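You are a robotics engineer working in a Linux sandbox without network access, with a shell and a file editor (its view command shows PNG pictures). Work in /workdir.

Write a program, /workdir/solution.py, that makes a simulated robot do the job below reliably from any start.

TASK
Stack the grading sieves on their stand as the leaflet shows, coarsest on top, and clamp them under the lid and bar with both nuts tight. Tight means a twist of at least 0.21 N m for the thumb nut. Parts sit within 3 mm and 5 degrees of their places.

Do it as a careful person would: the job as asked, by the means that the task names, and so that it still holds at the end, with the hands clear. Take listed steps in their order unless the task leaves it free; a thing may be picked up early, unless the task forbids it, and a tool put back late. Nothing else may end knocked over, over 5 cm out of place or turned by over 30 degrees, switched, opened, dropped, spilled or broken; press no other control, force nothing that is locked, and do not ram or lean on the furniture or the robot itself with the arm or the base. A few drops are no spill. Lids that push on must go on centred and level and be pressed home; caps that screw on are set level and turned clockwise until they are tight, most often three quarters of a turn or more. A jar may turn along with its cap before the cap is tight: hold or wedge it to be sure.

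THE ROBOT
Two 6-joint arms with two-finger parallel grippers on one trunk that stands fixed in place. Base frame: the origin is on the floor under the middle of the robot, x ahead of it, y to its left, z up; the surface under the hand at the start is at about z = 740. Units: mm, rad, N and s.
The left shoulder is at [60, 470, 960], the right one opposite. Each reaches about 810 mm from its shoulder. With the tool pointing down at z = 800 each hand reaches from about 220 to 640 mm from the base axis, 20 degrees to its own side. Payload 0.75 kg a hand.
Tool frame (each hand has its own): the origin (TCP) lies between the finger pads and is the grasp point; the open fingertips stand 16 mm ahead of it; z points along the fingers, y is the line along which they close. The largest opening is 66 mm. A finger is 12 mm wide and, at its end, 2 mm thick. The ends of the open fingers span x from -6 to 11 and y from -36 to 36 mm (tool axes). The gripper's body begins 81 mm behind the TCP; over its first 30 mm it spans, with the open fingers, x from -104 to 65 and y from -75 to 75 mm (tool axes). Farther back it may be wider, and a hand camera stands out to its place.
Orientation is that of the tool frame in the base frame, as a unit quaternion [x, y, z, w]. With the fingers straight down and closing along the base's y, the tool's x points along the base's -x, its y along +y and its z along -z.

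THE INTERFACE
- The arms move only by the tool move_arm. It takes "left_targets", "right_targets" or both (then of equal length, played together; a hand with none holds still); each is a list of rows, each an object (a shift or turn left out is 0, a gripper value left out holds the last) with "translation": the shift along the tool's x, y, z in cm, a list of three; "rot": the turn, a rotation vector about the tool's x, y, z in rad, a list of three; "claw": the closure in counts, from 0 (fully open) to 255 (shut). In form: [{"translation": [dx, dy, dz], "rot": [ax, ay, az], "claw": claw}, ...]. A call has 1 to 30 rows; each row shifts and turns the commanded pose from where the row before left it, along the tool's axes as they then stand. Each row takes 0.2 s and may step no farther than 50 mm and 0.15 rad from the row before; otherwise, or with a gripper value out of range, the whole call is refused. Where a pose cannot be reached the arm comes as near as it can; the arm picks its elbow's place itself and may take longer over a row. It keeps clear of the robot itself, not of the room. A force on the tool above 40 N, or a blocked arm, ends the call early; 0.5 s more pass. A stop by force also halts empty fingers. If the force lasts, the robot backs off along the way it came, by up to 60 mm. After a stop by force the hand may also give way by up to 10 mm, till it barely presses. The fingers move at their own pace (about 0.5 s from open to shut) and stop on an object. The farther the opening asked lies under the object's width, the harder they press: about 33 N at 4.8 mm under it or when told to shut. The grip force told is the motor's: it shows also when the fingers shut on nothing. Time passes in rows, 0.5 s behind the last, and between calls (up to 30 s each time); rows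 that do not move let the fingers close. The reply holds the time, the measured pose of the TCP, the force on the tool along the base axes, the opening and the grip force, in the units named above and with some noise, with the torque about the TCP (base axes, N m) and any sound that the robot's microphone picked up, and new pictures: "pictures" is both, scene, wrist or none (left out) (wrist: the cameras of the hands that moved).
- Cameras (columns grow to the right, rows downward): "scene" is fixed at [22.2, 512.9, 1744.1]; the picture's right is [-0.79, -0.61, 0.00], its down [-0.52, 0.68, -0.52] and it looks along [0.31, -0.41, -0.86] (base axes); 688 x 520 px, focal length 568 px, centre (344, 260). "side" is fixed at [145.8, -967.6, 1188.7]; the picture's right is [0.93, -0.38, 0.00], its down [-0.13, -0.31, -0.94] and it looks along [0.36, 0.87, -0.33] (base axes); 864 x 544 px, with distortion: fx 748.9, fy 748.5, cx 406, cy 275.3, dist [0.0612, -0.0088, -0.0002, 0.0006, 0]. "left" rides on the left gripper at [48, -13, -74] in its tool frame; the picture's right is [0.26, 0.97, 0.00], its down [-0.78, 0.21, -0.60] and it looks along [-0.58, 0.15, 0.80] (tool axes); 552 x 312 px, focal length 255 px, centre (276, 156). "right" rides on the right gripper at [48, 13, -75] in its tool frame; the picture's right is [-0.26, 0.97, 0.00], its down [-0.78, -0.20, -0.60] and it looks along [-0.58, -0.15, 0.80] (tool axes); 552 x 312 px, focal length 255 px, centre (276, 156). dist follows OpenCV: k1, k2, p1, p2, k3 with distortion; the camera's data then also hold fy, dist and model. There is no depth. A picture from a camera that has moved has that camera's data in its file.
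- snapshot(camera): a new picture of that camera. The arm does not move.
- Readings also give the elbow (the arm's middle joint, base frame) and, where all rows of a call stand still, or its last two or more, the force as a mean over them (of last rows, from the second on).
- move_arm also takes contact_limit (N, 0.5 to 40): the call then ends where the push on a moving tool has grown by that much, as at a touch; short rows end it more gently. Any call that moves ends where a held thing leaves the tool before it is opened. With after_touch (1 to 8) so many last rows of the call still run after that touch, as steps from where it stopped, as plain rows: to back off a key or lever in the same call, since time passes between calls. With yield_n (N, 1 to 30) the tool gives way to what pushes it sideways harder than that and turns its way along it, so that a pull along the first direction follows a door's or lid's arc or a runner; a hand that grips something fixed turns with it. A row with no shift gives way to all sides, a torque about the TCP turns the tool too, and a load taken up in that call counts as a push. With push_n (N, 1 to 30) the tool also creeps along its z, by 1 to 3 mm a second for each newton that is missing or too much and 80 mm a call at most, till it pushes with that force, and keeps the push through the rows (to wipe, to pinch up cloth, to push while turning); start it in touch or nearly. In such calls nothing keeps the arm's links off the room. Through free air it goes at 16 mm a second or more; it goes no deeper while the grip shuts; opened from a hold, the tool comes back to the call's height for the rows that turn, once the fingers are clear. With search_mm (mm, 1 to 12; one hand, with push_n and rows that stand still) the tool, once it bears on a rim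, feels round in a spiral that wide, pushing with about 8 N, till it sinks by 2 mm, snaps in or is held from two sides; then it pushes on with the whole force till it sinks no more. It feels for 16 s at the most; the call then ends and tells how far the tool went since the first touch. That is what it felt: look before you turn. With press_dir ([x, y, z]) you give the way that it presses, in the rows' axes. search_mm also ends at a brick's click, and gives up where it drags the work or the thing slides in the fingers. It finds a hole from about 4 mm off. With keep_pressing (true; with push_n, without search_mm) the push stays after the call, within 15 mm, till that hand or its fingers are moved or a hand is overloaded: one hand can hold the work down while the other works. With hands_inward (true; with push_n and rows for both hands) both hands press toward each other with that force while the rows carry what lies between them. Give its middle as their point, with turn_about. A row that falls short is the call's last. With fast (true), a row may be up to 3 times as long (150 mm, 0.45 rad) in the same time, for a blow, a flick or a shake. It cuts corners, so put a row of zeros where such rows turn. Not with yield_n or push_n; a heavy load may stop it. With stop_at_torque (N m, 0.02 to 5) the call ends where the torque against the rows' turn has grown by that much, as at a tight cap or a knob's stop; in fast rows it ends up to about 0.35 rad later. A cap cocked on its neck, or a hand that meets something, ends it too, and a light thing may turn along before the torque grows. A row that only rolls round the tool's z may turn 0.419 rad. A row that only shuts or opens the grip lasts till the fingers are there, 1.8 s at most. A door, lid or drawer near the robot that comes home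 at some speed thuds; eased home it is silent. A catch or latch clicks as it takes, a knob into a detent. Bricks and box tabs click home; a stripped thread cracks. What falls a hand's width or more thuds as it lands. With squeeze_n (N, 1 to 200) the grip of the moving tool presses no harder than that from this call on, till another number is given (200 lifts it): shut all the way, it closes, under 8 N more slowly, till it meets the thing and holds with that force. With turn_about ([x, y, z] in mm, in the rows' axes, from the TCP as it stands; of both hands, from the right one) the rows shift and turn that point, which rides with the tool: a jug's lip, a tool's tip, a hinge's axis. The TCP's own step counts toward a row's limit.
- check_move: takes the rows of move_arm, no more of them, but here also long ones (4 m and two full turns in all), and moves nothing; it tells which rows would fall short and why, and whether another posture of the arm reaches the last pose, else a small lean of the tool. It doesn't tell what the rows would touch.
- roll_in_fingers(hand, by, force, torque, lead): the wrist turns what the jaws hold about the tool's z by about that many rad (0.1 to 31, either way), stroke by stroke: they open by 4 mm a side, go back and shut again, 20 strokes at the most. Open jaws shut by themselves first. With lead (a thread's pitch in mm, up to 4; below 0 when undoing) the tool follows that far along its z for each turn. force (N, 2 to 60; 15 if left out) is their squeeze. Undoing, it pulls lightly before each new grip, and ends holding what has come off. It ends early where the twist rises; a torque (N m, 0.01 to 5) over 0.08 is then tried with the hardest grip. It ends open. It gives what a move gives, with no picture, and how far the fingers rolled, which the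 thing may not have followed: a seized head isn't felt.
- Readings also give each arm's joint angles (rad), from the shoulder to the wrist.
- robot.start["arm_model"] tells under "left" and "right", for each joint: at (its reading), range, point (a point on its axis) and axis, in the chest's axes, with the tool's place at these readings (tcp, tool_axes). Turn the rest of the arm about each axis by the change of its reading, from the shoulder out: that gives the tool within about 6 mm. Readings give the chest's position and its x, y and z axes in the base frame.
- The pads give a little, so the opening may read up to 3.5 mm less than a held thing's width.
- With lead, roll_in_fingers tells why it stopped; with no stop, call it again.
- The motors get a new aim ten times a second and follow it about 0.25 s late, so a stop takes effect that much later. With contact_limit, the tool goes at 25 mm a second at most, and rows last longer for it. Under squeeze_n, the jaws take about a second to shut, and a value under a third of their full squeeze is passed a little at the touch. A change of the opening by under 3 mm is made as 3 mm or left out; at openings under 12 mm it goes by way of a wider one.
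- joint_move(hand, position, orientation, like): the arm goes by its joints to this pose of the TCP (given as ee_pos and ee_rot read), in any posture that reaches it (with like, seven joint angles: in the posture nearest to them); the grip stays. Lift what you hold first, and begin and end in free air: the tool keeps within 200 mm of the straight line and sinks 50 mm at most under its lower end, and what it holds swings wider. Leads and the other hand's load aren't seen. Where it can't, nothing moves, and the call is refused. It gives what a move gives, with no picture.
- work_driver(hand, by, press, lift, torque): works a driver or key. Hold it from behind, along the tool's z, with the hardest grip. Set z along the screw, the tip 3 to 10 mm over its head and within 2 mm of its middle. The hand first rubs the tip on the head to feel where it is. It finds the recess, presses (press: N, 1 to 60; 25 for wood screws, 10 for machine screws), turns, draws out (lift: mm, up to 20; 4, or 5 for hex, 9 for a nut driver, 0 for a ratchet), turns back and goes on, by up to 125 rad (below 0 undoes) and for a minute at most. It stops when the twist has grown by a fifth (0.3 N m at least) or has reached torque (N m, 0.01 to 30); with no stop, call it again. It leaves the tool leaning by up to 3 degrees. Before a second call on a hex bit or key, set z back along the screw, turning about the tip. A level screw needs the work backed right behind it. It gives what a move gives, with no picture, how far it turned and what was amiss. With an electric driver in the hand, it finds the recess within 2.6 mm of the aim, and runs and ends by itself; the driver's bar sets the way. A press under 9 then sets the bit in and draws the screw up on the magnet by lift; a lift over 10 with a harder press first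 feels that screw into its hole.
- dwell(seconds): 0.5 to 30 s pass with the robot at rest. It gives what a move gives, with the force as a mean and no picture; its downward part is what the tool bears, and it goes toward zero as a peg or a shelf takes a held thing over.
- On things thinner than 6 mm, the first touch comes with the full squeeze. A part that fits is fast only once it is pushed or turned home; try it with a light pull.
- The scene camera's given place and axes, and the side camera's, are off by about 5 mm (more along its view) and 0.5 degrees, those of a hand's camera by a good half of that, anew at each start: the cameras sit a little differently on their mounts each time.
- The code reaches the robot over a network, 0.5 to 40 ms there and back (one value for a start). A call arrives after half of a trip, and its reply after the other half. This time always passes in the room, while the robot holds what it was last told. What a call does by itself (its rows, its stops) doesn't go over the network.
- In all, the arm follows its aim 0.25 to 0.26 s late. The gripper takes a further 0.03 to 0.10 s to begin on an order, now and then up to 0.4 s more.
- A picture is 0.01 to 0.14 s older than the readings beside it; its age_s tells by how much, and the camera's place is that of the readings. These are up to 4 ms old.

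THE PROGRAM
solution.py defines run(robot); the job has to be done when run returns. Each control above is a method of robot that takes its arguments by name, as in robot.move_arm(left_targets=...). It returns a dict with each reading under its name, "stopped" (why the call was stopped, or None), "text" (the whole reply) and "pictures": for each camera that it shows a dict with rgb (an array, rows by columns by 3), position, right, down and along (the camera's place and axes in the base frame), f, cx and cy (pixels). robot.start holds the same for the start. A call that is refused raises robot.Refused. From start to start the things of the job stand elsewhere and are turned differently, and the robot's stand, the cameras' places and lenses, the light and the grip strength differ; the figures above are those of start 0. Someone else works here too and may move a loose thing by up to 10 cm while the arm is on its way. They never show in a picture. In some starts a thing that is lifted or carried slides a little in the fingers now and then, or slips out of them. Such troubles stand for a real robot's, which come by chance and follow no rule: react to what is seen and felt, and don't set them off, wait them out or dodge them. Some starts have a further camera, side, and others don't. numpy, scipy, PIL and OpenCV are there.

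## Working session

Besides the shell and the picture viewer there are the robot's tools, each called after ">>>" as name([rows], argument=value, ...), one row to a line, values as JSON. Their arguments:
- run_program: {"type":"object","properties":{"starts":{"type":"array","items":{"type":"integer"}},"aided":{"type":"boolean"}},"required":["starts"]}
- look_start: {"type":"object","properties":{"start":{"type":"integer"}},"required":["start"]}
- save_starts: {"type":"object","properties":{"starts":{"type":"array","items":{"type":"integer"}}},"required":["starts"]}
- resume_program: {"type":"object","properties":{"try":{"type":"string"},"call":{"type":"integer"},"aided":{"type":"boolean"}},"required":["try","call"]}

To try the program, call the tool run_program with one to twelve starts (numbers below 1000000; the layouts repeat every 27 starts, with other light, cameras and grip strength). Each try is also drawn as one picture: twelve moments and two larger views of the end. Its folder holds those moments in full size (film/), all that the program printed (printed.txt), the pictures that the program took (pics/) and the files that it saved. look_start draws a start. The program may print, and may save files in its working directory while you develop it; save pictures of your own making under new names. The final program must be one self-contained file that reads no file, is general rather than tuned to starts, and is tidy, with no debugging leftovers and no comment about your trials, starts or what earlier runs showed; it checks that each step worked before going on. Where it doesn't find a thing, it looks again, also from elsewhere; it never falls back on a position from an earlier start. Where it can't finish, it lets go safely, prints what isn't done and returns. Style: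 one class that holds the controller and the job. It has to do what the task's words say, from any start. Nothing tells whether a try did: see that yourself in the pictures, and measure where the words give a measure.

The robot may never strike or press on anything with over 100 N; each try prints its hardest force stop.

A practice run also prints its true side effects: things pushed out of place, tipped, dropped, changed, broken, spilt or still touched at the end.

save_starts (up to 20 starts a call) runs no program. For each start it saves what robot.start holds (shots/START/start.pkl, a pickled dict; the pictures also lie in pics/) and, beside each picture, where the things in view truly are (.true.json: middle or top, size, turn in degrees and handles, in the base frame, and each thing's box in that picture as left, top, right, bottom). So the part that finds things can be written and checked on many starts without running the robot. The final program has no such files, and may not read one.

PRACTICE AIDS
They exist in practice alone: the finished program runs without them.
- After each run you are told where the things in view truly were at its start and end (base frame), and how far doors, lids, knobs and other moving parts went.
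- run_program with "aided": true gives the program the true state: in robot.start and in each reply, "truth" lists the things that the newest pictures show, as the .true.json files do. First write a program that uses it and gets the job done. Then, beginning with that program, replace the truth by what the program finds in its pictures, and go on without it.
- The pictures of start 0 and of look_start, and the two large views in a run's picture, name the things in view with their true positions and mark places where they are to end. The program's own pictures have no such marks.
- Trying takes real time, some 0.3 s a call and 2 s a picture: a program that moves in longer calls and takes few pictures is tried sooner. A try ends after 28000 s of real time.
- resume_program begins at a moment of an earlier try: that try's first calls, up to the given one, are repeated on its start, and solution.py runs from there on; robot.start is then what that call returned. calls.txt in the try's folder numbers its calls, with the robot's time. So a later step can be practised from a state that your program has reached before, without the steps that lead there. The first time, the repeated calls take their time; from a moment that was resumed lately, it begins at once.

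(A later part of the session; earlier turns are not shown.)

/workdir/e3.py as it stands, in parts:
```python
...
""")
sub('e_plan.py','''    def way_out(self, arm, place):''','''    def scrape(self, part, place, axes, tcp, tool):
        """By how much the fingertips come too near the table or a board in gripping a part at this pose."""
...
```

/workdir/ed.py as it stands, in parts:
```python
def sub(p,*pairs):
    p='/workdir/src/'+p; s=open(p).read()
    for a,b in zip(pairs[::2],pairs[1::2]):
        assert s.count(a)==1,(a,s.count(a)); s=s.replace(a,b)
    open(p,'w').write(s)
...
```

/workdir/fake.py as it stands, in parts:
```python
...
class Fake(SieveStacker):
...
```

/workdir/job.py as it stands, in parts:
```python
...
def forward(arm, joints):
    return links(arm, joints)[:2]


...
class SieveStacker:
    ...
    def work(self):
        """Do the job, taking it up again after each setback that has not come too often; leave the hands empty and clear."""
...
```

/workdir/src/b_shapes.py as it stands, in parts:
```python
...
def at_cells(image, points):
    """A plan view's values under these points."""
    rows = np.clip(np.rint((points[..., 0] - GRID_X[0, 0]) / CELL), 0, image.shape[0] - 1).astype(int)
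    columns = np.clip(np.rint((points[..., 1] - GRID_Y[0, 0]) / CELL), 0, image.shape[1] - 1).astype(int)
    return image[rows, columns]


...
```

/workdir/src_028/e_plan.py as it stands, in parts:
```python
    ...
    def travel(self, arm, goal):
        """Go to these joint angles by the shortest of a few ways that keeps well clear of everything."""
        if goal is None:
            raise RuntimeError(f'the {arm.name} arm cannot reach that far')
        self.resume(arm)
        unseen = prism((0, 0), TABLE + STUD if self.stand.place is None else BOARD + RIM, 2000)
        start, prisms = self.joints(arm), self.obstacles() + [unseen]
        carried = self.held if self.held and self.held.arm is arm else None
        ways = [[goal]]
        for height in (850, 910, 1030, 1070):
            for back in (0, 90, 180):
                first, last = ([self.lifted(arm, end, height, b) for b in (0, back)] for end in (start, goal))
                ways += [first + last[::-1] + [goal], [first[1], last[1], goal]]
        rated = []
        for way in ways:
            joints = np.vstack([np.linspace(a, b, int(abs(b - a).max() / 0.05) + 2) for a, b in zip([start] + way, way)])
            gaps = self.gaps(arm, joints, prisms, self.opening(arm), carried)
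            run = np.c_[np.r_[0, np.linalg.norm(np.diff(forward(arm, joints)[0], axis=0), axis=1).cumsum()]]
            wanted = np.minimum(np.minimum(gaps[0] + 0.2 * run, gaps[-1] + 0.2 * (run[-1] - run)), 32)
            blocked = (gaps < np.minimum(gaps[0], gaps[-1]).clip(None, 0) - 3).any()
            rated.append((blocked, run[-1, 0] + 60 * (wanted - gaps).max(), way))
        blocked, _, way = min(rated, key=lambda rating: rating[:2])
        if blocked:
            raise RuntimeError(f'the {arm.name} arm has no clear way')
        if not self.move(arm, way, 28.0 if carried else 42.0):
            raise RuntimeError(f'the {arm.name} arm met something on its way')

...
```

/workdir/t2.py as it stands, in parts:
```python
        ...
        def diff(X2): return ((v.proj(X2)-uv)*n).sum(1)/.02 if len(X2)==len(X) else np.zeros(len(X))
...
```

```bash
cd /workdir; cat src/f_handle.py
```

```text
    # ----- looking again -----

    def look_at(self, arm, point, yaw=0.0):
        """A view of a point from over it, or from as near to that as the arm gets."""
        bearing, prisms = heading(point - arm.shoulder), self.obstacles()
        short = np.clip(0.45 * (1000 - point[2]), 20, 110)
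        for reach in range(int(np.clip(apart(point, arm.shoulder) - short, 230, 500)), 200, -30):
            for height in (930, 1030) if point[2] < TABLE + 100 and self.stand.place is not None else (1030,):
                joints = inverse(arm, arm.shoulder * [1, 1, 0] + reach * level(bearing) + height * UP, pointing(bearing + yaw))
                if joints is not None and self.gaps(arm, joints, prisms, 66).min() > 25:
                    self.travel(arm, joints)
                    return self.look(arm)
        return self.look(arm)

    def nearest_arm(self, point):
        return min(self.arms, key=lambda arm: apart(point, arm.shoulder))

    def find(self, part):
        """Search for a part that is not where it was last seen: near there first, then everywhere."""
        views, near, part.place, part.lost = [], part.place, None, False
        if near is not None:
            arm = self.nearest_arm(near)
            self.take_turn(arm)
            self.set_fingers(arm, 66)
            for yaw in (0, 0.7, -0.7):
                views.append(self.look_at(arm, near, yaw))
                if self.locate(part, views, near):
                    return
        for arm in self.arms:
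            views += self.sweep(arm)
            if self.locate(part, views):
                return
        self.park(self.arms[1])
        if not self.locate(part, [self.overlook()]):
            raise RuntimeError(f'the {part.name} is nowhere to be seen')

    # ----- taking and setting down -----

    def enter(self, arm, place, axes):
        """Go to a pose, the last of the way sideways if it lies between the posts."""
        if self.on_stand(place) and place[2] < TABLE + STUD + 10:
            self.go(arm, place + 70 * self.way_out(arm, place), axes)
            if not self.slide(arm, place, axes):
                raise RuntimeError(f'the {arm.name} hand met something at the stand')
        else:
            self.go(arm, place, axes)

    def leave(self, arm):
        """Go out sideways from between the posts."""
        tcp, tool = self.pose(arm)
        if self.on_stand(tcp) and tcp[2] < TABLE + STUD + 10:
            way = 70 * self.way_out(arm, tcp)
            self.slide(arm, tcp + (way if inverse(arm, tcp + way, tool) is not None else -way), tool, 20.0)

    def take(self, part, plan):
        """Come down on a part with two looks on the way, grip it and lift it clear."""
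        arm = plan.arm
        self.take_turn(arm)
        self.set_fingers(arm, OPENING[part.kind])
        part.axes = plan.taken
        for back, approach in ((80, self.enter), (36, self.slide)):
            tcp, tool = self.grip_pose(arm, part, part.place, part.axes, plan.lean)
            approach(arm, tcp - back * tool[:, 2], tool)
            fit = self.sight_lying(self.look(arm), part, part)
            if fit is None:
                self.find(part)
                raise RuntimeError(f'the {part.name} was not at its place')
            part.place, part.axes = fit.place, fit.axes
            if fit.axes[:, 2] @ plan.taken[:, 2] < np.cos(0.3):
                raise RuntimeError(f'the {part.name} lies otherwise than it seemed')
        self.grasp(part, plan, 45)

    def grasp(self, part, plan, rise):
        arm = plan.arm
        tcp, tool = self.grip_pose(arm, part, part.place, part.axes, plan.lean)
        tcp = tcp + self.scrape(part, part.place, part.axes, tcp, tool) * UP
        self.settle(arm, tcp - 26 * tool[:, 2], tool, 2.0, 5.0)
        if not self.slide(arm, tcp, tool):
            raise RuntimeError(f'the fingers met something at the {part.name}')
        self.settle(arm, tcp, tool, 1.5, 1.5)
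        self.relax(arm)
        tcp, tool = self.pose(arm)
        if self.set_fingers(arm, 0) < GRIPPED[part.kind]:
            raise RuntimeError(f'the fingers missed the {part.name}')
        place, axes = tool.T @ (part.place - tcp), tool.T @ part.axes
        place[1] = -axes[1] @ self.pad(arm, part)
        self.held = SimpleNamespace(part=part, arm=arm, lean=plan.lean, place=place, axes=axes, seen=False)
        part.seated = False
        if rise:
            self.slide(arm, tcp + rise * UP, tool)
        self.check_hold()

    def held_pose(self):
        tcp, tool = self.pose(self.held.arm)
        return SimpleNamespace(place=tcp + tool @ self.held.place, axes=tool @ self.held.axes)

    def check_hold(self):
        """See how the part sits in the fingers: as before, unless it has clearly slid."""
        held, view = self.held, self.look(self.held.arm)
        if self.opening(held.arm) < GRIPPED[held.part.kind]:
            self.lose()
        modes = np.kron(np.eye(2), view.tool)
        same = held.seen and self.sight(view, held.part, self.held_pose(), modes * (0.4, 0.3, 0.4, 0.006, 0.006, 0.004), 0.12)
        slid = self.sight(view, held.part, self.held_pose(), modes * (4, 1.2, 2.5, 0.03, 0.07, 0.03), 0.12)
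        slid = slid or self.sight(view, held.part, self.held_pose(), modes * (7, 1.2, 5, 0.03, 0.25, 0.03), 0.12)
        fit = same if same and not (slid and slid.share > 1.15 * same.share) else slid
        held.seen = bool(fit)
        if fit:
            held.place, held.axes = view.tool.T @ (fit.place - view.tcp), view.tool.T @ fit.axes

    def lose(self):
        part, part.place, self.held = self.held.part, self.held_pose().place, None
        part.lost = True
        raise RuntimeError(f'the {part.name} slipped out of the fingers')

    def tool_for(self, place, axes):
        """The tool's pose that gives the held part this pose."""
        tool = axes @ self.held.axes.T
        return place - tool @ self.held.place, tool

    def align(self, place, axes, across=1.0, height=2.0):
        """Bring the held part's foot to this pose."""
        yaw = 0.005 if self.held.part.kind == 'bar' else 0.03
        return self.settle(self.held.arm, *self.tool_for(place, axes), across, height, self.held.place, yaw)

    def back_off(self, arm):
        """Lift what the hand holds, or draw its empty fingers back."""
        self.resume(arm)
        tcp, tool = self.pose(arm)
        tcp = tcp + 35 * (UP if self.held else unit(UP - tool[:, 2]))
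        self.slide(arm, tcp, tool)
        self.settle(arm, tcp, tool, 10.0, 8.0, yaw=0.1)

    def let_go(self):
        """Open the fingers and draw them back; gives a view of the part where it was left."""
        arm, part, pose = self.held.arm, self.held.part, self.held_pose()
        part.place, part.axes, self.held = pose.place, pose.axes, None
        self.set_fingers(arm, OPENING[part.kind])
        self.back_off(arm)
        return self.look(arm)

    def set_down(self, place, axes):
        """Lay the held part on a free spot."""
        arm, part = self.held.arm, self.held.part
        self.go(arm, *self.tool_for(place + 50 * UP, axes))
        self.check_hold()
        self.slide(arm, *self.tool_for(place + 6 * UP, axes))
        self.align(place + 5 * UP, axes, 4.0)
        self.slide(arm, *self.tool_for(place - 2 * UP, axes), 5.0)
        fit = self.sight_lying(self.let_go(), part, part)
        if fit:
            part.place, part.axes = fit.place, fit.axes

    def free_spots(self, part, yaw, reaches, keep_out, count):
        """A few places where a part can lie flat, well apart and near these (arm, reach) pairs, and how cramped each is."""
        room = self.room
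        radius, length = {'nut': (NUT_RADIUS + 8, 0), 'bar': (BAR[1], BAR[0] - BAR[1])}.get(part.kind, (RADIUS, 0))
        spots = np.dstack([GRID_X, GRID_Y, np.where(room.on_board > 0, BOARD, TABLE)])[::2, ::2].reshape(-1, 3)
        spine = spots[:, None] + np.outer(np.linspace(-length, length, 7), level(yaw))
        fits = (at_cells(room.on_board, spots) > 28) | (at_cells(room.on_board, spine).max(1) < -radius - 8)
        fits &= at_cells(ndimage.distance_transform_edt(~room.taken) * CELL, spine).min(1) > radius + 12
        fits &= (at_cells(room.inside, spine).min(1) > 30) & (apart(spots.T, reaches[0][0].shoulder) < FARTHEST)
        gaps = prism_gap(spine[fits], self.obstacles(but=[part])).min((1, 2))
        gaps = np.minimum(gaps, prism_gap(spine[fits], keep_out).min((1, 2), initial=99)) - radius
        spots, cramp = spots[fits][gaps > 8], (18 - gaps[gaps > 8]).clip(0) / 2
        cramp += (radius + 12 - at_cells(room.inside, spots)).clip(0) / 10
        cost = sum((abs(apart(spots.T, arm.shoulder) - reach) - 50).clip(0) ** 2 for arm, reach in reaches)
        cost += 10 * apart(spots.T, part.place) + 3000 * cramp
        chosen = []
        while len(chosen) < count and np.isfinite(cost).any():
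            chosen.append((spots[cost.argmin()], cramp[cost.argmin()]))
            cost[apart(spots.T, chosen[-1][0]) < 35] = np.inf
        return chosen

    def onward(self, arm, part, place, axes, foreseen=()):
        """The strain for this arm of taking a part from here, more so if it could not seat it with that grip."""
        return min(self.best_grip(arm, part, place, axes, lean, foreseen)[0] + lean_cost(lean) + 6 * (abs(lean) > STEEPEST[part.kind])
                   for lean in leans_for(axes))

    def ways_to_shift(self, part, toward, keep_out, count):
        """Ways to lay a part on a free spot, each with its cost; the other arm may at first hand it on inside keep_out."""
        for arm in self.arms:
            reaches = [(arm, np.clip(apart(part.place, arm.shoulder) - 90, 430, 620)), (toward, 430)]
            stays = [(keep_out, count, 0)]
            if keep_out and arm is not toward and not part.relays:
                stays.append(((), count // 2, 5))
            for yaw, rise, axes in rests(part) if np.isfinite(self.onward(arm, part, part.place, part.axes)) else ():
                for foreseen, most, detour in stays:
                    for spot, cramp in self.free_spots(part, yaw, reaches, foreseen, most):
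                        plan = apart(spot, part.place) > 20 and self.plan(part, spot + rise, axes, [arm])
                        if plan:
                            onward = min(self.onward(toward, part, spot + rise, plan.axes, foreseen), 50)
                            yield plan.strain + cramp + detour + onward + apart(spot, part.place) / 400, spot + rise, plan

    def shift(self, part, toward, keep_out=(), worth=np.inf):
        """Move a part to a free spot that is handy for this arm; False if no way costs less than it is worth."""
        for count in (8, 40):
            ways = self.ways_to_shift(part, toward, keep_out, count)
            cost, spot, plan = min(ways, key=lambda way: way[0], default=(np.inf, None, None))
            if cost < 20:
                break
        if cost < worth:
            self.take(part, plan)
            self.set_down(spot, plan.axes)
            part.relays += 1
        return cost < worth

    def set_aside(self):
        """Lay the held part on a free spot that its present grip allows."""
        arm, part = self.held.arm, self.held.part
        reach = 430 + 200 * abs(wrap(self.held.lean, np.pi))
        options = [(*self.best_grip(arm, part, spot + rise, axes, self.held.lean), spot + rise, cramp)
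                   for yaw, rise, axes in rests(part) for spot, cramp in self.free_spots(part, yaw, [(arm, reach)], (), 16)]
        strain, axes, spot, _ = min(options, key=lambda option: option[0] + option[3], default=(np.inf, None, None, 0))
        if not np.isfinite(strain):
            raise RuntimeError(f'there is no room to lay the {part.name} down')
        self.set_down(spot, axes)
```

```bash
cd /workdir; cat fake.py; grep -h -B1 "slipped out" runs/0*/trace.txt | grep -v "^--" | cut -c1-140 | head -60; grep -l "slipped" runs/0*/printed.txt
```

```text
"kinematic dry run of the planner on saved rooms: python fake.py [-v] layout[:seed] ...  (seed>0 shifts the room and shuffles the parts)"
from vt import *
import pickle,sys
VERB='-v' in sys.argv
class Fake(SieveStacker):
    def __init__(s,lay,seed=0):
        s.__dict__.update(pickle.load(open('/workdir/v/room_%d.pkl'%lay if lay<27 else sorted(__import__('glob').glob('/workdir/runs/0[2-9]*_start%d/state_46.pkl'%lay))[-1],'rb'))); s.now={'left_ft_force':[0,0,0],'right_ft_force':[0,0,0]}; s.log=[]; s.rng=np.random.default_rng([lay,seed]); s.worst=99; s.t=0; s.sightings=[]; s.seed=seed
        for p in s.parts+[s.stand]: p.relays=0; p.lost=False
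        for a in s.arms: a.q=s.posture(a,15,250,1040); a.w=66; a.parked=True; a.unsure=False
        r=s.room; r.bare=np.minimum(np.where(r.bare<r.inside,r.bare,999),np.minimum(r.inside+OVERHANG,-r.on_board))
        if seed: s.perturb()
    def perturb(s):
        r=s.rng; yaw=r.uniform(-4,4)*DEG; R=turn(2,yaw); c=s.stand.place*[1,1,0]
        d=np.array([np.clip(c[0]+r.uniform(-30,30),440,650)-c[0],r.uniform(-40,40),0])
        if s.seed>=200: d,R=0*d,np.eye(3)
        P=np.dstack([GRID_X,GRID_Y,0*GRID_X]); Q=(P-c-d)@R+c
        for k,v in vars(s.room).items(): setattr(s.room,k,at_cells(v,Q))
        for p in s.things(): p.place=R@(p.place-c)+c+d; p.axes=R@p.axes
        rounds=s.layers[:8]; pl=[p.place for p in rounds]
        if 200>s.seed>=100:
            for p,k in zip(rounds,r.permutation(8)): p.place=pl[k]
        for n in range(230):
            p=s.parts[r.integers(11)]; q=p.place+(r.uniform(30,100) if n>=30 else r.uniform(0,25))*level(r.uniform(0,7)); pts=q+hull(p)@p.axes.T
            if p.kind!='bar' and prism_gap(pts,s.obstacles(but=[p])).min()>8 and at_cells(s.room.inside,pts).min()>5 and not at_cells(s.room.taken,pts).any():
                p.place=np.r_[q[:2],s.surface(q)]
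                if n>=30: break
    def reading(s,a): return a.q-a.error[:6]
    def opening(s,a): return a.w
    def resume(s,a): pass
    def relax(s,a): pass
    def move(s,a,path,step=0,**k):
        for q in path:
            if q is None: raise RuntimeError('cannot reach '+' '.join(f.name for f in __import__('traceback').extract_stack()[-5:-1]))
            if step<=20 and abs(q-a.q).max()>.5: s.log.append('JUMP%.1f:%s'%(abs(q-a.q).max(),'/'.join(f.name for f in __import__('traceback').extract_stack()[-4:-1])))
            s.t+=np.linalg.norm(forward(a,q)[0]-forward(a,a.q)[0])/(5*step or 200); a.q=q
        s.t+=1.5; a.parked=False; return True
    def drive(s,*a,**k): return True
    def settle(s,a,place,axes,*r,**k): s.t+=3; return s.move(a,[inverse(a,place,axes,a.q[3])])
    def sway(s,*a): pass
    def feel(s,a,w): s.move(a,[inverse(a,*s.tool_for(s.seat(s.held.part),s.held_pose().axes))])
    def roll(s,a,angle,pace,**k): s.t+=4; return not (k and pace<0.25)
    def set_fingers(s,a,w,sq=0): s.t+=2; a.w=w or 28; return a.w
    def look(s,a): tcp,tool=s.pose(a); s.t+=1; return SimpleNamespace(tcp=tcp,tool=tool,arm=a)
    def sight(s,view,part,guess,*a,**k): return SimpleNamespace(place=guess.place+s.rng.normal(size=3)*[.4,.4,0],axes=guess.axes,share=.8,match=.8)
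    def hunt(s,views,part,*a): return s.sight(None,part,part)
    def centre_camera(s,a,nut): nut.place=nut.place-6*UP
    def pull(s,p):
        SieveStacker.pull(s,p); s.stand.place=s.stand.place+s.rng.normal(size=3)*[5,5,0]; s.stand.axes=s.stand.axes@turn(2,s.rng.normal()*.07); s.log.append('pull'+p.arm.name[0])
    def draw_stand(s):
        SieveStacker.draw_stand(s); s.log.append('STAND%s/%d(%d)'%(np.int32(s.stand.place[:2]),heading(s.stand.axes[:,0])/DEG,s.overreach(s.stand.place,heading(s.stand.axes[:,0]))+NUT_REACH))
    def take(s,part,plan):
        s.log.append('%s:%s%d/%.0f'%(part.name[:3],plan.arm.name[0],round(plan.lean/DEG),plan.strain)); SieveStacker.take(s,part,plan)
    def set_down(s,place,axes): s.log[-1]+='>%d,%d'%tuple(place[:2]); SieveStacker.set_down(s,place,axes)
    def attempt(s,step):
        if getattr(s,'n',0)>1: raise SystemError
        r=SieveStacker.attempt(step); s.n=getattr(s,'n',0)+bool(r)
        if r and not hasattr(s,'pic'): s.pic=roomimage(s)
        return r
if __name__=='__main__':
  for arg in [a for a in sys.argv[1:] if a!='-v']:
    lay,seed=(list(map(int,arg.split(':')))+[0])[:2]
    t=time.process_time(); f=Fake(lay,seed); msg=[]; first=roomimage(f)
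    if VERB:
        try: f.carry_on()
        finally: save('a',grid([first,roomimage(f)],2)); print(*f.log)
    else:
        import io,contextlib; o=io.StringIO()
        with contextlib.redirect_stdout(o):
            try: f.work()
            except SystemError: print('Not done')
        msg=[l for l in o.getvalue().split('\n') if l and 'stacked' not in l]
        if msg: save('f_%d_%d'%(lay,seed),label(grid([first,f.pic],2),arg))
    print(arg,'FAIL' if any('Not done' in m for m in msg) else 'hiccup' if msg else 'ok',*[l for l in dict.fromkeys(f.log) if not __import__('re').match(r'...:.[012]*/[012]$',l)],'| %ds cpu%d'%(f.t,time.process_time()-t),*dict.fromkeys(m[:90] for m in msg),flush=True)
 437  735.0     STOPPED stopped in row 5 (right hand): the held thing left the tool; the commanded pose is now the measured one
 437  737.0     !! travel RuntimeError('the lid slipped out of the fingers')
 930 1362.5      STOPPED stopped in row 6 (right hand): the held thing left the tool; the commanded pose is now the measured one
 930 1364.4      !! travel RuntimeError('the lid slipped out of the fingers')
1431 2056.4      STOPPED stopped in row 5 (right hand): the held thing left the tool; the commanded pose is now the measured one
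1431 2058.4      !! grasp RuntimeError('the lid slipped out of the fingers')
1661 2388.9      STOPPED stopped in row 5 (right hand): the held thing left the tool; the commanded pose is now the measured one
1661 2391.2      !! grasp RuntimeError('the lid slipped out of the fingers')
1683 2426.1       STOPPED stopped in row 1 (right hand): the held thing left the tool; the commanded pose is now the measured one
1683 2427.1       !! check_hold RuntimeError('the lid slipped out of the fingers')
1728 2492.1      STOPPED stopped in row 5 (right hand): the held thing left the tool; the commanded pose is now the measured one
1728 2494.1      !! grasp RuntimeError('the lid slipped out of the fingers')
 144  265.2      STOPPED stopped in row 5 (right hand): the held thing left the tool; the commanded pose is now the measured one
 144  267.3      !! grasp RuntimeError('the lid slipped out of the fingers')
 465  772.7     STOPPED stopped in row 6 (right hand): the held thing left the tool; the commanded pose is now the measured one
 465  774.9     !! grasp RuntimeError('the bar slipped out of the fingers')
 428  734.3     STOPPED stopped in row 8 (right hand): the held thing left the tool; the commanded pose is now the measured one
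 428  737.0     !! travel RuntimeError('the lid slipped out of the fingers')
 166  296.9     STOPPED stopped in row 6 (left hand): the held thing left the tool; the commanded pose is now the measured one
 166  299.1     !! grasp RuntimeError('the pan slipped out of the fingers')
 180  332.1     SOUND heard: thud
 180  334.7     !! travel RuntimeError('the purple slipped out of the fingers')
runs/021_start10/printed.txt
runs/023_start34/printed.txt
runs/026_start34/printed.txt
runs/026_start46/printed.txt
runs/027_start54/printed.txt
runs/030_start132/printed.txt
runs/030_start64/printed.txt
```

```bash
cd /workdir; cat src/g_stand.py; cat src/a_kin.py
```

```text
    # ----- drawing the stand within reach -----

    def overreach(self, place, yaw):
        """How far the worse post lies beyond where an upright hand can turn its nut."""
        posts = [place + side * POST * turn(2, yaw)[..., 0] for side in (1, -1)]
        return np.max([np.min([apart(post.T, arm.shoulder).T for arm in self.arms], 0) for post in posts], 0) - NUT_REACH

    def awkwardness(self, place, yaw):
        """The cost of leaving the stand at this pose: its posts barely in reach, its middle out of an arm's, or an overhang."""
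        reaches = np.array([apart(place.T, arm.shoulder).T for arm in self.arms])
        beyond = (self.overreach(place, yaw) + 35).clip(0)
        cost = 0.25 * beyond ** 2 / (1 + beyond / 60) + 25 * (8 - self.margin(self.room.inside, place, yaw)).clip(0)
        return cost + (3 * (reaches - 590)).clip(0, 250).sum(0) + 3 * (reaches.min(0) - 580).clip(0)

    @staticmethod
    def margin(distances, place, yaw):
        """The least value of a plan view along the edge of the stand's base at this pose."""
        edge = place[..., None, :] + rectangle(BASE)[::3, 0] @ np.swapaxes(turn(2, yaw), -1, -2)
        return at_cells(distances, edge).min(-1)

    def pinch_pose(self, arm, post, skew, back=0.0):
        """The tool's pose for pinching a post low enough not to tip the stand."""
        bearing = heading(post - arm.shoulder) + skew
        return post * [1, 1, 0] + (TABLE + 76) * UP + (4 - back) * level(bearing), pointing(bearing, 63 * DEG)

    def pulls_after(self, last, least):
        """Every straight pull on either post that can follow another and keeps the base on the bare table."""
        for side in (1, -1):
            out = side * level(last.yaws[-1])
            ways = turn(2, np.arange(-105, 106, 15) * DEG) @ out
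            paths = last.places[-1] + POST * out + np.arange(0, 241, 12)[:, None, None] * ways
            places, yaws = towed(last.places[-1] - PIVOT * out, paths, side)
            free = np.logical_and.accumulate(self.margin(self.room.bare, places, yaws) > least)
            done, awkward = self.overreach(places, yaws) < -3, self.awkwardness(places, yaws)
            for step, way in np.argwhere(free):
                if step > 1:
                    effort = last.effort + 80 + 6 * step
                    yield SimpleNamespace(
                        side=side, path=paths[:step + 1, way], places=places[:step + 1, way], yaws=yaws[:step + 1, way],
                        before=last, effort=effort, done=done[step, way], cost=effort + awkward[step, way])

    def choose_pinch(self, pull):
        """Settle which arm makes a pull and from which side it comes; False if none can."""
        rated = []
        for arm in self.arms:
            for skew in np.array([0, 25, -25]) * DEG:
                strain = abs(skew)
                for step, back in ((0, 55), (0, 0), (len(pull.path) // 2, 0), (-1, 0), (-1, 55)):
                    other = prism(2 * pull.places[step] - pull.path[step], TABLE + STUD, 20)
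                    if np.isfinite(strain):
                        strain += self.strain(arm, *self.pinch_pose(arm, pull.path[step], skew, back), [other], 52, -1.5)
                rated.append((strain, arm, skew))
        strain, pull.arm, pull.skew = min(rated, key=lambda rating: rating[0])
        return strain < 12

    def plan_pulls(self):
        """The fewest and shortest pulls that bring both posts well within reach."""
        place, yaw = self.stand.place * [1, 1, 0], heading(self.stand.axes[:, 0])
        least = min(self.margin(self.room.bare, place, yaw) - 4, 8)
        beam = [SimpleNamespace(places=[place], yaws=[yaw], effort=0, before=None, cost=self.awkwardness(place, yaw))]
        best = beam[0] if self.overreach(place, yaw) < 0 else None
        for _ in range(4):
            pulls = sorted((pull for last in beam for pull in self.pulls_after(last, least)), key=lambda pull: pull.cost)
            beam, tried = [], set()
            for pull in pulls:
                better = pull.done and (best is None or pull.cost < best.cost)
                promising = len(beam) < 25 and (best is None or pull.effort < best.cost)
                cell = (*pull.places[-1] // 20, pull.yaws[-1] // 0.25, pull.side, pull.done)
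                if (better or promising) and cell not in tried and self.choose_pinch(pull):
                    best, beam = pull if better else best, beam + [pull]
                tried.add(cell)
        if best is None:
            raise RuntimeError('there is no room to draw the stand nearer')
        pulls = []
        while best.before:
            pulls, best = [best] + pulls, best.before
        return pulls

    def see_stand(self, arm):
        """Measure the stand's pose with this hand's camera."""
        self.take_turn(arm)
        self.set_fingers(arm, 66)
        view = self.look_at(arm, self.stand.place)
        fit = self.sight(view, self.stand, self.stand, (10, 10, 2, 0.005, 0.005, 0.12), 0.45) or self.hunt([view], self.stand, 40, 0.35)
        if fit:
            self.stand.place, self.stand.axes = fit.place, fit.axes
        else:
            self.find(self.stand)

    def pinched(self, arm):
        """Where the post stands that this hand pinches."""
        tcp, tool = self.pose(arm)
        return (tcp - 4 * level(heading(tool[:, 2]))) * [1, 1, 0]

    def pull(self, pull):
        """Pinch a post and lead it along its path, aiming ahead by as much as the soft arm trails."""
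        arm, post = pull.arm, self.posts()[pull.side < 0]
        self.set_fingers(arm, 52)
        self.go(arm, *self.pinch_pose(arm, post, pull.skew, 55))
        self.settle(arm, *self.pinch_pose(arm, post, pull.skew, 45), 4.0, 4.0)
        self.slide(arm, *self.pinch_pose(arm, post, pull.skew))
        self.settle(arm, *self.pinch_pose(arm, post, pull.skew), 3.0, 3.0)
        if self.set_fingers(arm, 0) > 3:
            lead, trail = np.zeros(3), [pull.path[0]]
            for post in [*pull.path[3:-1:3]] + [pull.path[-1]] * 4:
                moved = self.move(arm, [inverse(arm, *self.pinch_pose(arm, post + lead, pull.skew))], 10.0)
                trail += list(np.linspace(trail[-1], self.pinched(arm), 4)[1:])
                lead = lead + 0.8 * (post - trail[-1])
                lead = unit(lead) * min(np.linalg.norm(lead), 55)
                strained = np.linalg.norm(self.now[arm.name + '_ft_force']) > 30
                if not moved or strained or self.opening(arm) < 3 or apart(trail[-1], pull.path[-1]) < 5:
                    break
            self.relax(arm)
            places, yaws = towed(pull.places[0] - pull.side * PIVOT * level(pull.yaws[0]), trail, pull.side)
            self.stand.place, self.stand.axes = places[-1] + TABLE * UP, turn(2, yaws[-1])
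        self.set_fingers(arm, 52)
        self.slide(arm, *self.pinch_pose(arm, self.pose(arm)[0], pull.skew, 55))

    def stud_for(self, nut, place, yaw):
        """The side of the stud that a nut goes on, with the stand at this pose."""
        other = self.nuts[nut is self.nuts[0]]
        if other.seated:
            return -other.side
        pairs = [(part, k) for part, k in ((nut, 1), (other, -1)) if part.place is not None]
        return min((1, -1), key=lambda side: sum(
            apart(part.place, self.nearest_arm(place + k * side * POST * level(yaw)).shoulder) ** 2 for part, k in pairs))

    def seating_arm(self, part, place, yaw):
        """The arm that will most likely seat a part, with the stand at this pose."""
        if part.kind == 'nut':
            return self.nearest_arm(place + self.stud_for(part, place, yaw) * POST * level(yaw))
        arm = self.nearest_arm(part.place)
        return arm if apart(place, arm.shoulder) < 635 else self.nearest_arm(place)

    def make_way(self, pulls):
        """Move one part that is in the stand's way, or that the stand and its stack would cut off; False if there is none."""
        place, yaw = (pulls[-1].places[-1], pulls[-1].yaws[-1]) if pulls else (self.stand.place, heading(self.stand.axes[:, 0]))
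        swept = [prism(at, 0, 14, BASE, turned) for pull in pulls for at, turned in zip(pull.places, pull.yaws)]
        keep_out, moves = swept + tower(place, yaw), []
        for part in self.things()[1:]:
            arm = self.seating_arm(part, place, yaw)
            in_way = prism_gap(part.place + hull(part) @ part.axes.T, swept).min(initial=99) < 0
            across = arm is not self.nearest_arm(part.place) and apart(part.place, arm.shoulder) > 580
            hemmed = apart(part.place, place) < 230 and all(
                self.onward(other, part, part.place, part.axes, tower(place, yaw)) > 20 for other in self.arms)
            if in_way or hemmed and part.relays < 3 or pulls and across and part.kind in ('lid', 'bar', 'nut') and part.relays < 2:
                moves.append(((part.kind == 'nut', not in_way, part.place[0]), part, arm, in_way))
        for _, part, arm, in_way in sorted(moves, key=lambda move: move[0]):
            if self.shift(part, arm, keep_out, np.inf if in_way else 50):
                return True
        if any(move[3] for move in moves):
            raise RuntimeError('a part cannot be moved out of the way of the stand')
        return False

    def draw_stand(self):
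        """Clear the way, and draw the stand to where both nuts can be turned."""
        for _ in range(8):
            pulls = self.plan_pulls()
            for _ in range(20):
                if not self.make_way(pulls):
                    break
            else:
                raise RuntimeError('the way for the stand does not come clear')
            if not pulls:
                return
            before = self.stand.place
            self.see_stand(pulls[0].arm)
            if apart(before, self.stand.place) < 10:
                self.pull(pulls[0])
                self.see_stand(pulls[0].arm)
        if self.overreach(self.stand.place, heading(self.stand.axes[:, 0])) > 0:
            raise RuntimeError('the stand does not come within reach')
"""Stack the grading sieves on their stand and clamp them under the lid and bar.

Lengths are in mm, angles in rad, and places in the robot's base frame.
"""
from types import SimpleNamespace

import cv2
import numpy as np
from scipy import ndimage
from scipy.spatial.transform import Rotation

UP = np.array([0.0, 0.0, 1.0])
DEG = np.pi / 180

# The arms: six driven joints each, mirrored about the robot's middle.
DRIVEN = [0, 1, 3, 4, 5, 6]
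UPPER_ARM = np.array([60.0, 0.0, 300.0])
FOREARM, HAND = 300.0, 199.7
MIDWAY = np.array([0, -0.26, 1.625, 0, 0.185, 0])     # the middle of each joint's range
SWING = np.array([2.9, 1.44, 1.275, 2.9, 1.935, 2.95])  # and how far it turns to either side
PLAY = np.array([2, 14, 8, 4, 3, 4]) / 1000         # how far friction keeps each joint behind its aim
SAG = np.array([0, 21, 4, 1.5, 3, -2]) / 1000       # and how far the arm's weight does
FINE = np.array([1, 0, 0, 1, 1, 1])                 # the joints that follow small moves
CART = (180.0, 600.0, 820.0)                        # how far the robot's own stand reaches ahead, aside and up
STILL = {'rot': [0, 0, 0]}


def turn(axis, angle):
    """Rotation matrices about x, y or z (axis 0, 1 or 2) for one angle or many."""
    angle = np.asarray(angle, float)
    i, j = (axis + 1) % 3, (axis + 2) % 3
    matrix = np.zeros(angle.shape + (3, 3))
    matrix[..., axis, axis] = 1
    matrix[..., i, i] = matrix[..., j, j] = np.cos(angle)
    matrix[..., j, i] = np.sin(angle)
    matrix[..., i, j] = -np.sin(angle)
    return matrix


def from_vector(vector):
    return Rotation.from_rotvec(vector).as_matrix()


def to_vector(matrix):
    return Rotation.from_matrix(matrix).as_rotvec()


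def unit(vector):
    return vector / (np.linalg.norm(vector, axis=-1, keepdims=True) + 1e-12)


def heading(vector):
    return np.arctan2(vector[1], vector[0])


def level(angle):
    """The horizontal unit vector with this heading."""
    return np.array([np.cos(angle), np.sin(angle), 0.0])


def wrap(angle, period=2 * np.pi):
    return (angle + period / 2) % period - period / 2


def apart(a, b):
    """Horizontal distance."""
    return np.hypot(a[0] - b[0], a[1] - b[1])


def pointing(yaw, lean=0.0, bank=0.0):
    """Tool axes: fingers down, camera looking along yaw, fingertips swung that way by lean."""
    return turn(2, yaw) @ turn(1, -lean) @ turn(0, bank) @ np.diag([-1.0, 1.0, -1.0])


def links(arm, joints):
    """TCP, tool axes, and a point on and the direction of each joint's axis."""
    q = np.moveaxis(np.asarray(joints, float), -1, 0)
    frames = [turn(2, arm.sign * q[0])]
    for axis, angle in ((1, q[1]), (1, q[2]), (2, arm.sign * q[3]), (1, q[4]), (2, arm.sign * q[5])):
        frames.append(frames[-1] @ turn(axis, angle))
    elbow = arm.shoulder + frames[1] @ UPPER_ARM
    wrist = elbow + FOREARM * frames[2][..., 2]
    pivots = [arm.shoulder, arm.shoulder, elbow, wrist, wrist, wrist]
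    axes = [arm.sign * f[..., 2] if k in (0, 3, 5) else f[..., 1] for k, f in enumerate(frames)]
    return wrist + HAND * frames[5][..., 2], frames[5], pivots, axes


def forward(arm, joints):
    return links(arm, joints)[:2]


def jacobian(arm, joints, point):
    """How a point that rides with the tool shifts and turns with each joint."""
    _, _, pivots, axes = links(arm, joints)
    axes = np.array(axes)
    return np.hstack([np.cross(axes, point - np.array(pivots)), axes]).T


def inverse(arm, place, axes, roll=0.0):
    """The elbow-up joint angles for a tool pose, with the forearm near this roll, or None where it is out of reach."""
    wrist = place - HAND * axes[:, 2] - arm.shoulder
    upper, crank = np.linalg.norm(UPPER_ARM), np.arctan2(UPPER_ARM[0], UPPER_ARM[2])
    cosine = (wrist @ wrist - upper ** 2 - FOREARM ** 2) / (2 * upper * FOREARM)
    if abs(cosine) >= 1:
        return None
    bend, waist = np.arccos(cosine), heading(wrist)
    lift = np.arctan2(np.hypot(*wrist[:2]), wrist[2]) - np.arctan2(FOREARM * np.sin(bend), upper + FOREARM * cosine)
    rest = (turn(2, waist) @ turn(1, lift + bend)).T @ axes
    roll = arm.sign * roll + wrap(np.arctan2(rest[1, 2], rest[0, 2]) - arm.sign * roll, np.pi)
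    rest = turn(2, -roll) @ rest
    pitch, spin = np.arctan2(rest[0, 2], rest[2, 2]), np.arctan2(rest[1, 0], rest[1, 1])
    joints = np.array([arm.sign * waist, lift - crank, bend + crank, arm.sign * roll, pitch, arm.sign * spin])
    return joints if (abs(joints - MIDWAY) < SWING).all() else None


def camera_pose(picture):
    u, _, v = np.linalg.svd(np.array([picture['right'], picture['down'], picture['along']]).T)
    return np.array(picture['position'], float), u @ v


def swung(axes, direction):
    """These axes after the least turn that lays their z along a direction."""
    axis = np.cross(axes[:, 2], direction) + 1e-9 * axes[:, 0]
    return from_vector(axis / np.linalg.norm(axis) * np.arctan2(np.linalg.norm(axis), axes[:, 2] @ direction)) @ axes


def tilt(axes):
    return np.arccos(np.clip(axes[2, 2], -1, 1))
```

```bash
cd /workdir; export OMP_NUM_THREADS=1; cat > t62.py <<'EOF'
"dry run: how far each carried part goes near or beyond the table's edge"
import sys,io,contextlib
from fake import *
class F(Fake):
    def move(s,a,path,step=0,**k):
        if s.held and all(q is not None for q in path):
            J=np.vstack([np.linspace(x,y,12) for x,y in zip([a.q]+list(path),path)]); tcp,tool=forward(a,J); P=tcp+tool@s.held.place
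            ins=at_cells(s.room.inside,P); ds=np.r_[0,np.linalg.norm(np.diff(P,axis=0),axis=1)]; e=s.stat.setdefault(s.held.part.name,np.array([0,0,0,999.,0]))
            e[0]+=ds.sum(); e[1]+=ds[ins<30].sum(); e[2]+=ds[ins<0].sum(); e[3]=min(e[3],ins.min()); e[4]=max(e[4],P[:,2].max())
        return Fake.move(s,a,path,step,**k)
tot=np.zeros(3)
for arg in sys.argv[1:]:
    lay,seed=(list(map(int,arg.split(':')))+[0])[:2]; f=F(lay,seed); f.stat={}; o=io.StringIO()
    with contextlib.redirect_stdout(o):
        try: f.work()
        except SystemError: print('Not done')
    S=np.array(list(f.stat.values())); tot+=S[:,:3].sum(0)
    print(arg,'' if o.getvalue().startswith('The') else o.getvalue()[:80],np.int32(f.stand.place[:2]),'edge%d'%GRID_X[f.room.inside>0].min(),np.int32(S[:,:3].sum(0)),*['%s:%d/%d/%d'%(n[:3],e[1],e[2],e[3]) for n,e in f.stat.items() if e[1]],flush=True)
print('total',np.int32(tot))
EOF
(python t62.py 0 2 4 6 8 10 12 14 16 > /tmp/a.txt &  python t62.py 1 3 5 7 9 11 13 15 17 > /tmp/b.txt; wait); cat /tmp/a.txt /tmp/b.txt
```

```text
0  [393  13] edge303 [9930 2525  944] yel:366/214/-46 fir:60/0/10 sec:201/0/7 pan:283/0/7 pur:490/161/-22 blu:276/91/-10 gre:166/76/-22 ora:189/89/-25 red:178/103/-28 lid:311/206/-58
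2  [357   4] edge246 [9509  626   98] pur:98/0/4 blu:108/0/13 gre:86/0/4 ora:112/0/4 lid:220/98/-28
4  [358  11] edge246 [8690 1982  704] sec:12/0/27 pan:46/0/27 pur:379/169/-36 blu:172/36/-2 gre:266/145/-36 yel:269/135/-33 ora:142/30/-4 red:112/0/27 lid:289/176/-45 bar:291/11/-7
6  [352  19] edge252 [8572 1409  274] pan:155/37/-7 fir:34/0/19 pur:179/58/-7 blu:183/0/13 gre:126/50/-7 yel:90/0/22 ora:276/34/-7 red:148/50/-13 lid:130/43/-1 sec:83/0/28
8  [387 -17] edge255 [9221 1417  367] pan:67/0/13 pur:292/61/-15 blu:67/0/13 gre:200/77/-20 yel:183/95/-24 ora:229/70/-14 red:180/62/-17 lid:74/0/10 bar:122/0/0
10  [347  19] edge255 [8882 1770  362] fir:107/0/10 pan:250/0/13 pur:350/79/-13 blu:226/0/10 gre:178/74/-16 yel:165/0/10 ora:169/58/-16 red:158/72/-22 lid:162/77/-10
12  [355  84] edge252 [10792  1079   258] pan:156/41/-13 bar:49/0/19 lid:641/186/-22 fir:231/31/-10
14  [408 164] edge306 [10952   426   133] bar:176/63/-22 lid:68/0/19 sec:147/69/-25 pan:13/0/25 red:20/0/28
16  [448 173] edge252 [9559  248    0] blu:107/0/4 yel:140/0/1
total [86111 11487  3143]
1  [370  14] edge255 [8552  333    0] pur:95/0/10 sec:33/0/28 gre:72/0/10 ora:67/0/10 red:65/0/7
3  [348  12] edge198 [8614  189    0] fir:160/0/19 bar:29/0/22
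5  [388   3] edge306 [9621 3506 1956] red:287/133/-37 pan:380/260/-64 sec:336/30/-10 pur:254/161/-31 blu:545/276/-64 gre:336/263/-82 yel:322/225/-64 ora:332/250/-73 lid:357/279/-76 bar:353/75/-10
7  [456 141] edge345 [12444  1165   523] ora:257/84/-16 pan:119/40/-16 bar:56/0/10 lid:120/42/-10 sec:378/267/-58 gre:115/49/-16 red:117/38/-16
9  [506 227] edge249 [7650   53    0] ora:53/0/7
11  [402 106] edge294 [13286  1446   462] yel:294/28/-7 bar:222/104/-34 lid:308/162/-37 pur:116/41/-7 blu:126/19/-7 gre:115/40/-7 ora:97/32/-7 red:98/32/-7 sec:66/0/13
13  [364  11] edge258 [8903  600   62] ora:134/0/1 fir:63/0/19 pan:46/0/25 pur:156/38/-1 gre:91/0/1 red:107/24/-1
15  [351 109] edge249 [10035   391   120] bar:177/62/-14 lid:35/0/16 fir:177/57/-16
17  [348  33] edge243 [9111 2529 1067] pan:185/19/-1 sec:190/40/-10 pur:203/56/-4 blu:168/34/-1 gre:284/156/-37 yel:261/114/-28 ora:465/330/-34 red:279/136/-34 lid:292/177/-43 bar:197/0/7
total [88220 10217  4192]
```

```bash
cd /workdir; export OMP_NUM_THREADS=1; cp -r src src_030; cat > /tmp/e.py <<'EOF'
import sys; sys.path.insert(0,'/workdir')
from ed import *
sub('e_plan.py', '''"""Go to these joint angles by the shortest of a few ways that keeps well clear of everything."""''',
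 '''"""Go to these joint angles by the shortest of a few ways that keeps well clear of everything, and a load over the table."""''',
 '''            for back in (0, 90, 180):
''','''            for back in (0, 90, 180) + ((45, -45, -90) if carried else ()):
''',
'''            run = np.c_[np.r_[0, np.linalg.norm(np.diff(forward(arm, joints)[0], axis=0), axis=1).cumsum()]]
''','''            tcps, tools = forward(arm, joints)
            steps = np.r_[0, np.linalg.norm(np.diff(tcps, axis=0), axis=1)]
            run = np.c_[steps.cumsum()]
            brink = (60 - at_cells(self.room.inside, tcps + tools @ carried.place)).clip(0, 80) if carried else 0 * steps
''',
"run[-1, 0] + 60 * (wanted - gaps).max(), way", "steps @ (1 + brink / 15) + 60 * (wanted - gaps).max(), way")
EOF
python /tmp/e.py; python build.py; (python t62.py 0 2 4 6 8 10 12 14 16 > /tmp/a.txt &  python t62.py 1 3 5 7 9 11 13 15 17 > /tmp/b.txt; wait); cat /tmp/a.txt /tmp/b.txt
```

```text
1  [370  14] edge255 [8567  105    0] sec:33/0/28 gre:72/0/10
3  [348  12] edge198 [8595    0    0]
5  [388   3] edge306 [10286  1746   161] red:149/0/4 pan:265/0/7 sec:144/0/13 pur:254/161/-31 blu:232/0/4 gre:213/0/4 yel:179/0/4 ora:155/0/4 lid:151/0/4
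7  [456 141] edge345 [12233   433   175] pan:42/0/19 lid:42/0/25 sec:305/175/-25 gre:44/0/19
9  [506 227] edge249 [7324    0    0]
11  [402 106] edge294 [13474   251     0] yel:28/0/22 lid:46/0/25 pur:40/0/25 gre:39/0/25 ora:29/0/25 sec:66/0/13
13  [364  11] edge258 [8759  282    0] ora:27/0/22 fir:63/0/19 pan:46/0/25 pur:54/0/22 gre:91/0/1
15  [351 109] edge249 [10296   177    57] fir:177/57/-16
17  [348  33] edge243 [9591 1107  150] pan:185/19/-1 sec:190/40/-10 pur:203/56/-4 blu:168/34/-1 gre:92/0/28 yel:22/0/28 ora:127/0/28 red:9/0/28 lid:106/0/25
total [89129  4105   545]Traceback (most recent call last):
  File "/workdir/t62.py", line 3, in <module>
    from fake import *
  File "/workdir/fake.py", line 2, in <module>
    from vt import *
  File "/workdir/vt.py", line 4, in <module>
    exec(open('/workdir/build.py').read()); exec(compile(open('/workdir/job.py').read(),'/workdir/job.py','exec')); np.set_printoptions(suppress=True,precision=1,linewidth=200)
                                                                                                                    ^^
NameError: name 'np' is not defined. Did you mean: 'up'?
```

```bash
cd /workdir; export OMP_NUM_THREADS=1; (python t62.py 0 2 4 6 8 10 12 14 16 > /tmp/a.txt & sleep 5;  python t62.py 18 19 20 21 22 23 24 25 26 > /tmp/b.txt; wait); cat /tmp/a.txt /tmp/b.txt; python t61.py 030_start126 030_start113 030_start39 030_start41 030_start130 030_start131 030_start132 | head -60
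```

```text
0  [393  13] edge303 [9877 1332  139] yel:193/0/13 fir:60/0/10 pan:283/0/7 pur:141/37/-1 blu:218/0/16 gre:166/76/-22 ora:103/25/-1 red:42/0/19 lid:121/0/22
2  [357   4] edge246 [9262  182    0] pur:62/0/22 gre:86/0/4 ora:33/0/25
4  [358  11] edge246 [9485  357   36] pan:19/0/27 pur:79/0/27 blu:172/36/-2 gre:58/0/27 yel:11/0/27 red:9/0/27 lid:8/0/27
6  [352  19] edge252 [8490  803   87] pan:155/37/-7 fir:34/0/19 pur:80/0/10 blu:166/0/19 gre:126/50/-7 yel:67/0/25 ora:89/0/13 sec:83/0/28
8  [387 -17] edge255 [9795    0    0]
10  [347  19] edge255 [9145 1409   74] fir:107/0/10 pan:250/0/13 pur:108/0/4 blu:225/0/13 gre:178/74/-16 yel:163/0/13 ora:134/0/19 red:119/0/22 lid:120/0/19
12  [355  84] edge252 [10737   279    79] lid:140/48/-13 fir:139/31/-10
14  [408 164] edge306 [11097   147    69] sec:147/69/-25
16  [448 173] edge252 [9300   14    0] blu:10/0/25 yel:4/0/28
total [87191  4527   487]
18  [407 206] edge303 [9883  170   85] sec:170/85/-28
19  [386 -24] edge306 [10258  1682     0] fir:49/0/19 pan:292/0/4 pur:267/0/4 blu:234/0/4 gre:218/0/4 yel:171/0/4 ora:162/0/1 red:145/0/4 lid:139/0/4
20  [375 -33] edge255 [9430  210    0] blu:38/0/25 pan:106/0/4 gre:65/0/28
21  [372  -6] edge249 [9201  179    0] pur:92/0/13 blu:87/0/13
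22  [360  11] edge258 [9167  470   48] pan:85/0/22 fir:40/0/22 pur:75/0/16 blu:94/0/25 gre:116/48/-7 ora:58/0/13
23  [378  -8] edge255 [9970  438    0] ora:77/0/13 sec:361/0/1
24  [477 211] edge255 [9123    0    0]
25  [381   0] edge303 [9771 1791  163] pan:289/0/1 pur:273/0/1 blu:232/163/-34 gre:224/0/1 yel:184/0/1 ora:191/0/1 red:150/0/1 lid:152/0/1 sec:92/0/16
26  [394 -17] edge246 [8558   14    0] pan:14/0/28
total [85364  4958   296]
tart126 638 l k8 pace0.20 row 28 dq 5.31 nut  -1 w30.4>30.1 g21 Mz0.01>-0.20 stand [0 0] 0 
tart126 646 l k9 pace0.04 row 6  dq 0.16 nut   0 w30.4>30.1 g21 Mz0.00>-0.04 stand [0 0] 0 
tart126 733 l k7 pace0.20 row 24 dq 4.55 nut   0 w30.4>30.1 g21 Mz-0.05>-0.19 stand [0 0] 0 
tart126 741 l k8 pace0.04 row 5  dq 0.10 nut   0 w30.4>30.4 g21 Mz-0.11>-0.04 stand [0 0] 0 
tart113 676 l k7 pace0.20 row 28 dq 5.44 nut   0 w31.1>31.1 g21 Mz0.01>-0.14 stand [0 0] 0 
tart113 685 l k8 pace0.04 row 6  dq 0.16 nut   0 w30.8>30.8 g21 Mz0.02>-0.12 stand [0 0] 0 
tart113 776 r k7 pace0.20 row 24 dq 4.46 nut   0 w31.1>30.2 g20 Mz0.01>-0.17 stand [0 0] 0 
tart113 786 r k8 pace0.04 row 7  dq 0.21 nut   0 w31.1>31.1 g21 Mz0.01>-0.03 stand [0 0] 0 
start39 762 l k7 pace0.20 row 23 dq 4.49 nut   0 w31.0>30.2 g20 Mz0.01>-0.18 stand [0 1] 0 
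start39 770 l k8 pace0.04 row 4  dq 0.08 nut  -1 w31.0>31.0 g20 Mz-0.02>-0.13 stand [0 0] 0 
start39 865 l k7 pace0.20 row 24 dq 4.46 nut  -1 w30.2>30.2 g21 Mz0.04>-0.31 stand [0 0] 0 
start39 874 l k8 pace0.04 row 5  dq 0.12 nut   0 w30.7>30.0 g20 Mz-0.08>-0.01 stand [-1  0] -1 
start41 614 l k7 pace0.20 row 28 dq 5.38 nut   0 w30.2>30.1 g23 Mz-0.03>-0.23 stand [0 0] 0 
start41 622 l k8 pace0.04 row 8  dq 0.22 nut   0 w31.0>30.1 g23 Mz0.02>-0.18 stand [0 0] 0 
start41 710 l k7 pace0.20 row 23 dq 4.37 nut   0 w31.0>31.0 g23 Mz-0.03>-0.22 stand [0 0] 0 
start41 717 l k8 pace0.04 row 4  dq 0.10 nut   0 w30.2>30.2 g23 Mz0.01>-0.05 stand [0 0] 0 
tart130 537 r k7 pace0.20 row 23 dq 4.46 nut  -1 w30.2>30.1 g33 Mz-0.03>-0.19 stand [0 0] 0 
tart130 545 r k8 pace0.04 row 4  dq 0.07 nut   0 w30.8>30.8 g33 Mz0.00>-0.10 stand [0 0] 0 
tart130 636 l k7 pace0.20 row 24 dq 4.39 nut   0 w30.8>30.2 g32 Mz0.02>-0.16 stand [-1  0] 0 
tart130 644 l k8 pace0.04 row 4  dq 0.09 nut   0 w30.8>30.8 g33 Mz-0.03>-0.02 stand [0 0] 0 
tart131 561 r k7 pace0.20 row 23 dq 4.41 nut  -1 w30.3>30.3 g22 Mz-0.01>-0.21 stand [0 0] 0 
tart131 569 r k8 pace0.04 row 3  dq 0.06 nut   0 w30.9>30.9 g22 Mz-0.01>-0.06 stand [0 0] 0 
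tart131 661 l k7 pace0.20 row 23 dq 4.36 nut   0 w30.6>30.3 g22 Mz0.01>-0.25 stand [0 0] 0 
tart131 670 l k8 pace0.04 row 5  dq 0.11 nut   0 w30.6>30.3 g22 Mz0.00>-0.02 stand [0 0] 0 
tart132 661 l k7 pace0.20 row 24 dq 4.56 nut   0 w30.5>30.0 g28 Mz-0.03>-0.22 stand [0 0] 0 
tart132 669 l k8 pace0.04 row 4  dq 0.09 nut   0 w30.7>30.7 g29 Mz0.07>-0.06 stand [0 0] 0 
tart132 762 l k7 pace0.20 row 24 dq 4.46 nut   0 w30.7>30.2 g28 Mz0.02>-0.18 stand [0 0] 0 
tart132 771 l k8 pace0.04 row 8  dq 0.23 nut   0 w30.8>30.0 g29 Mz0.01>0.00 stand [0 0] 0 
```

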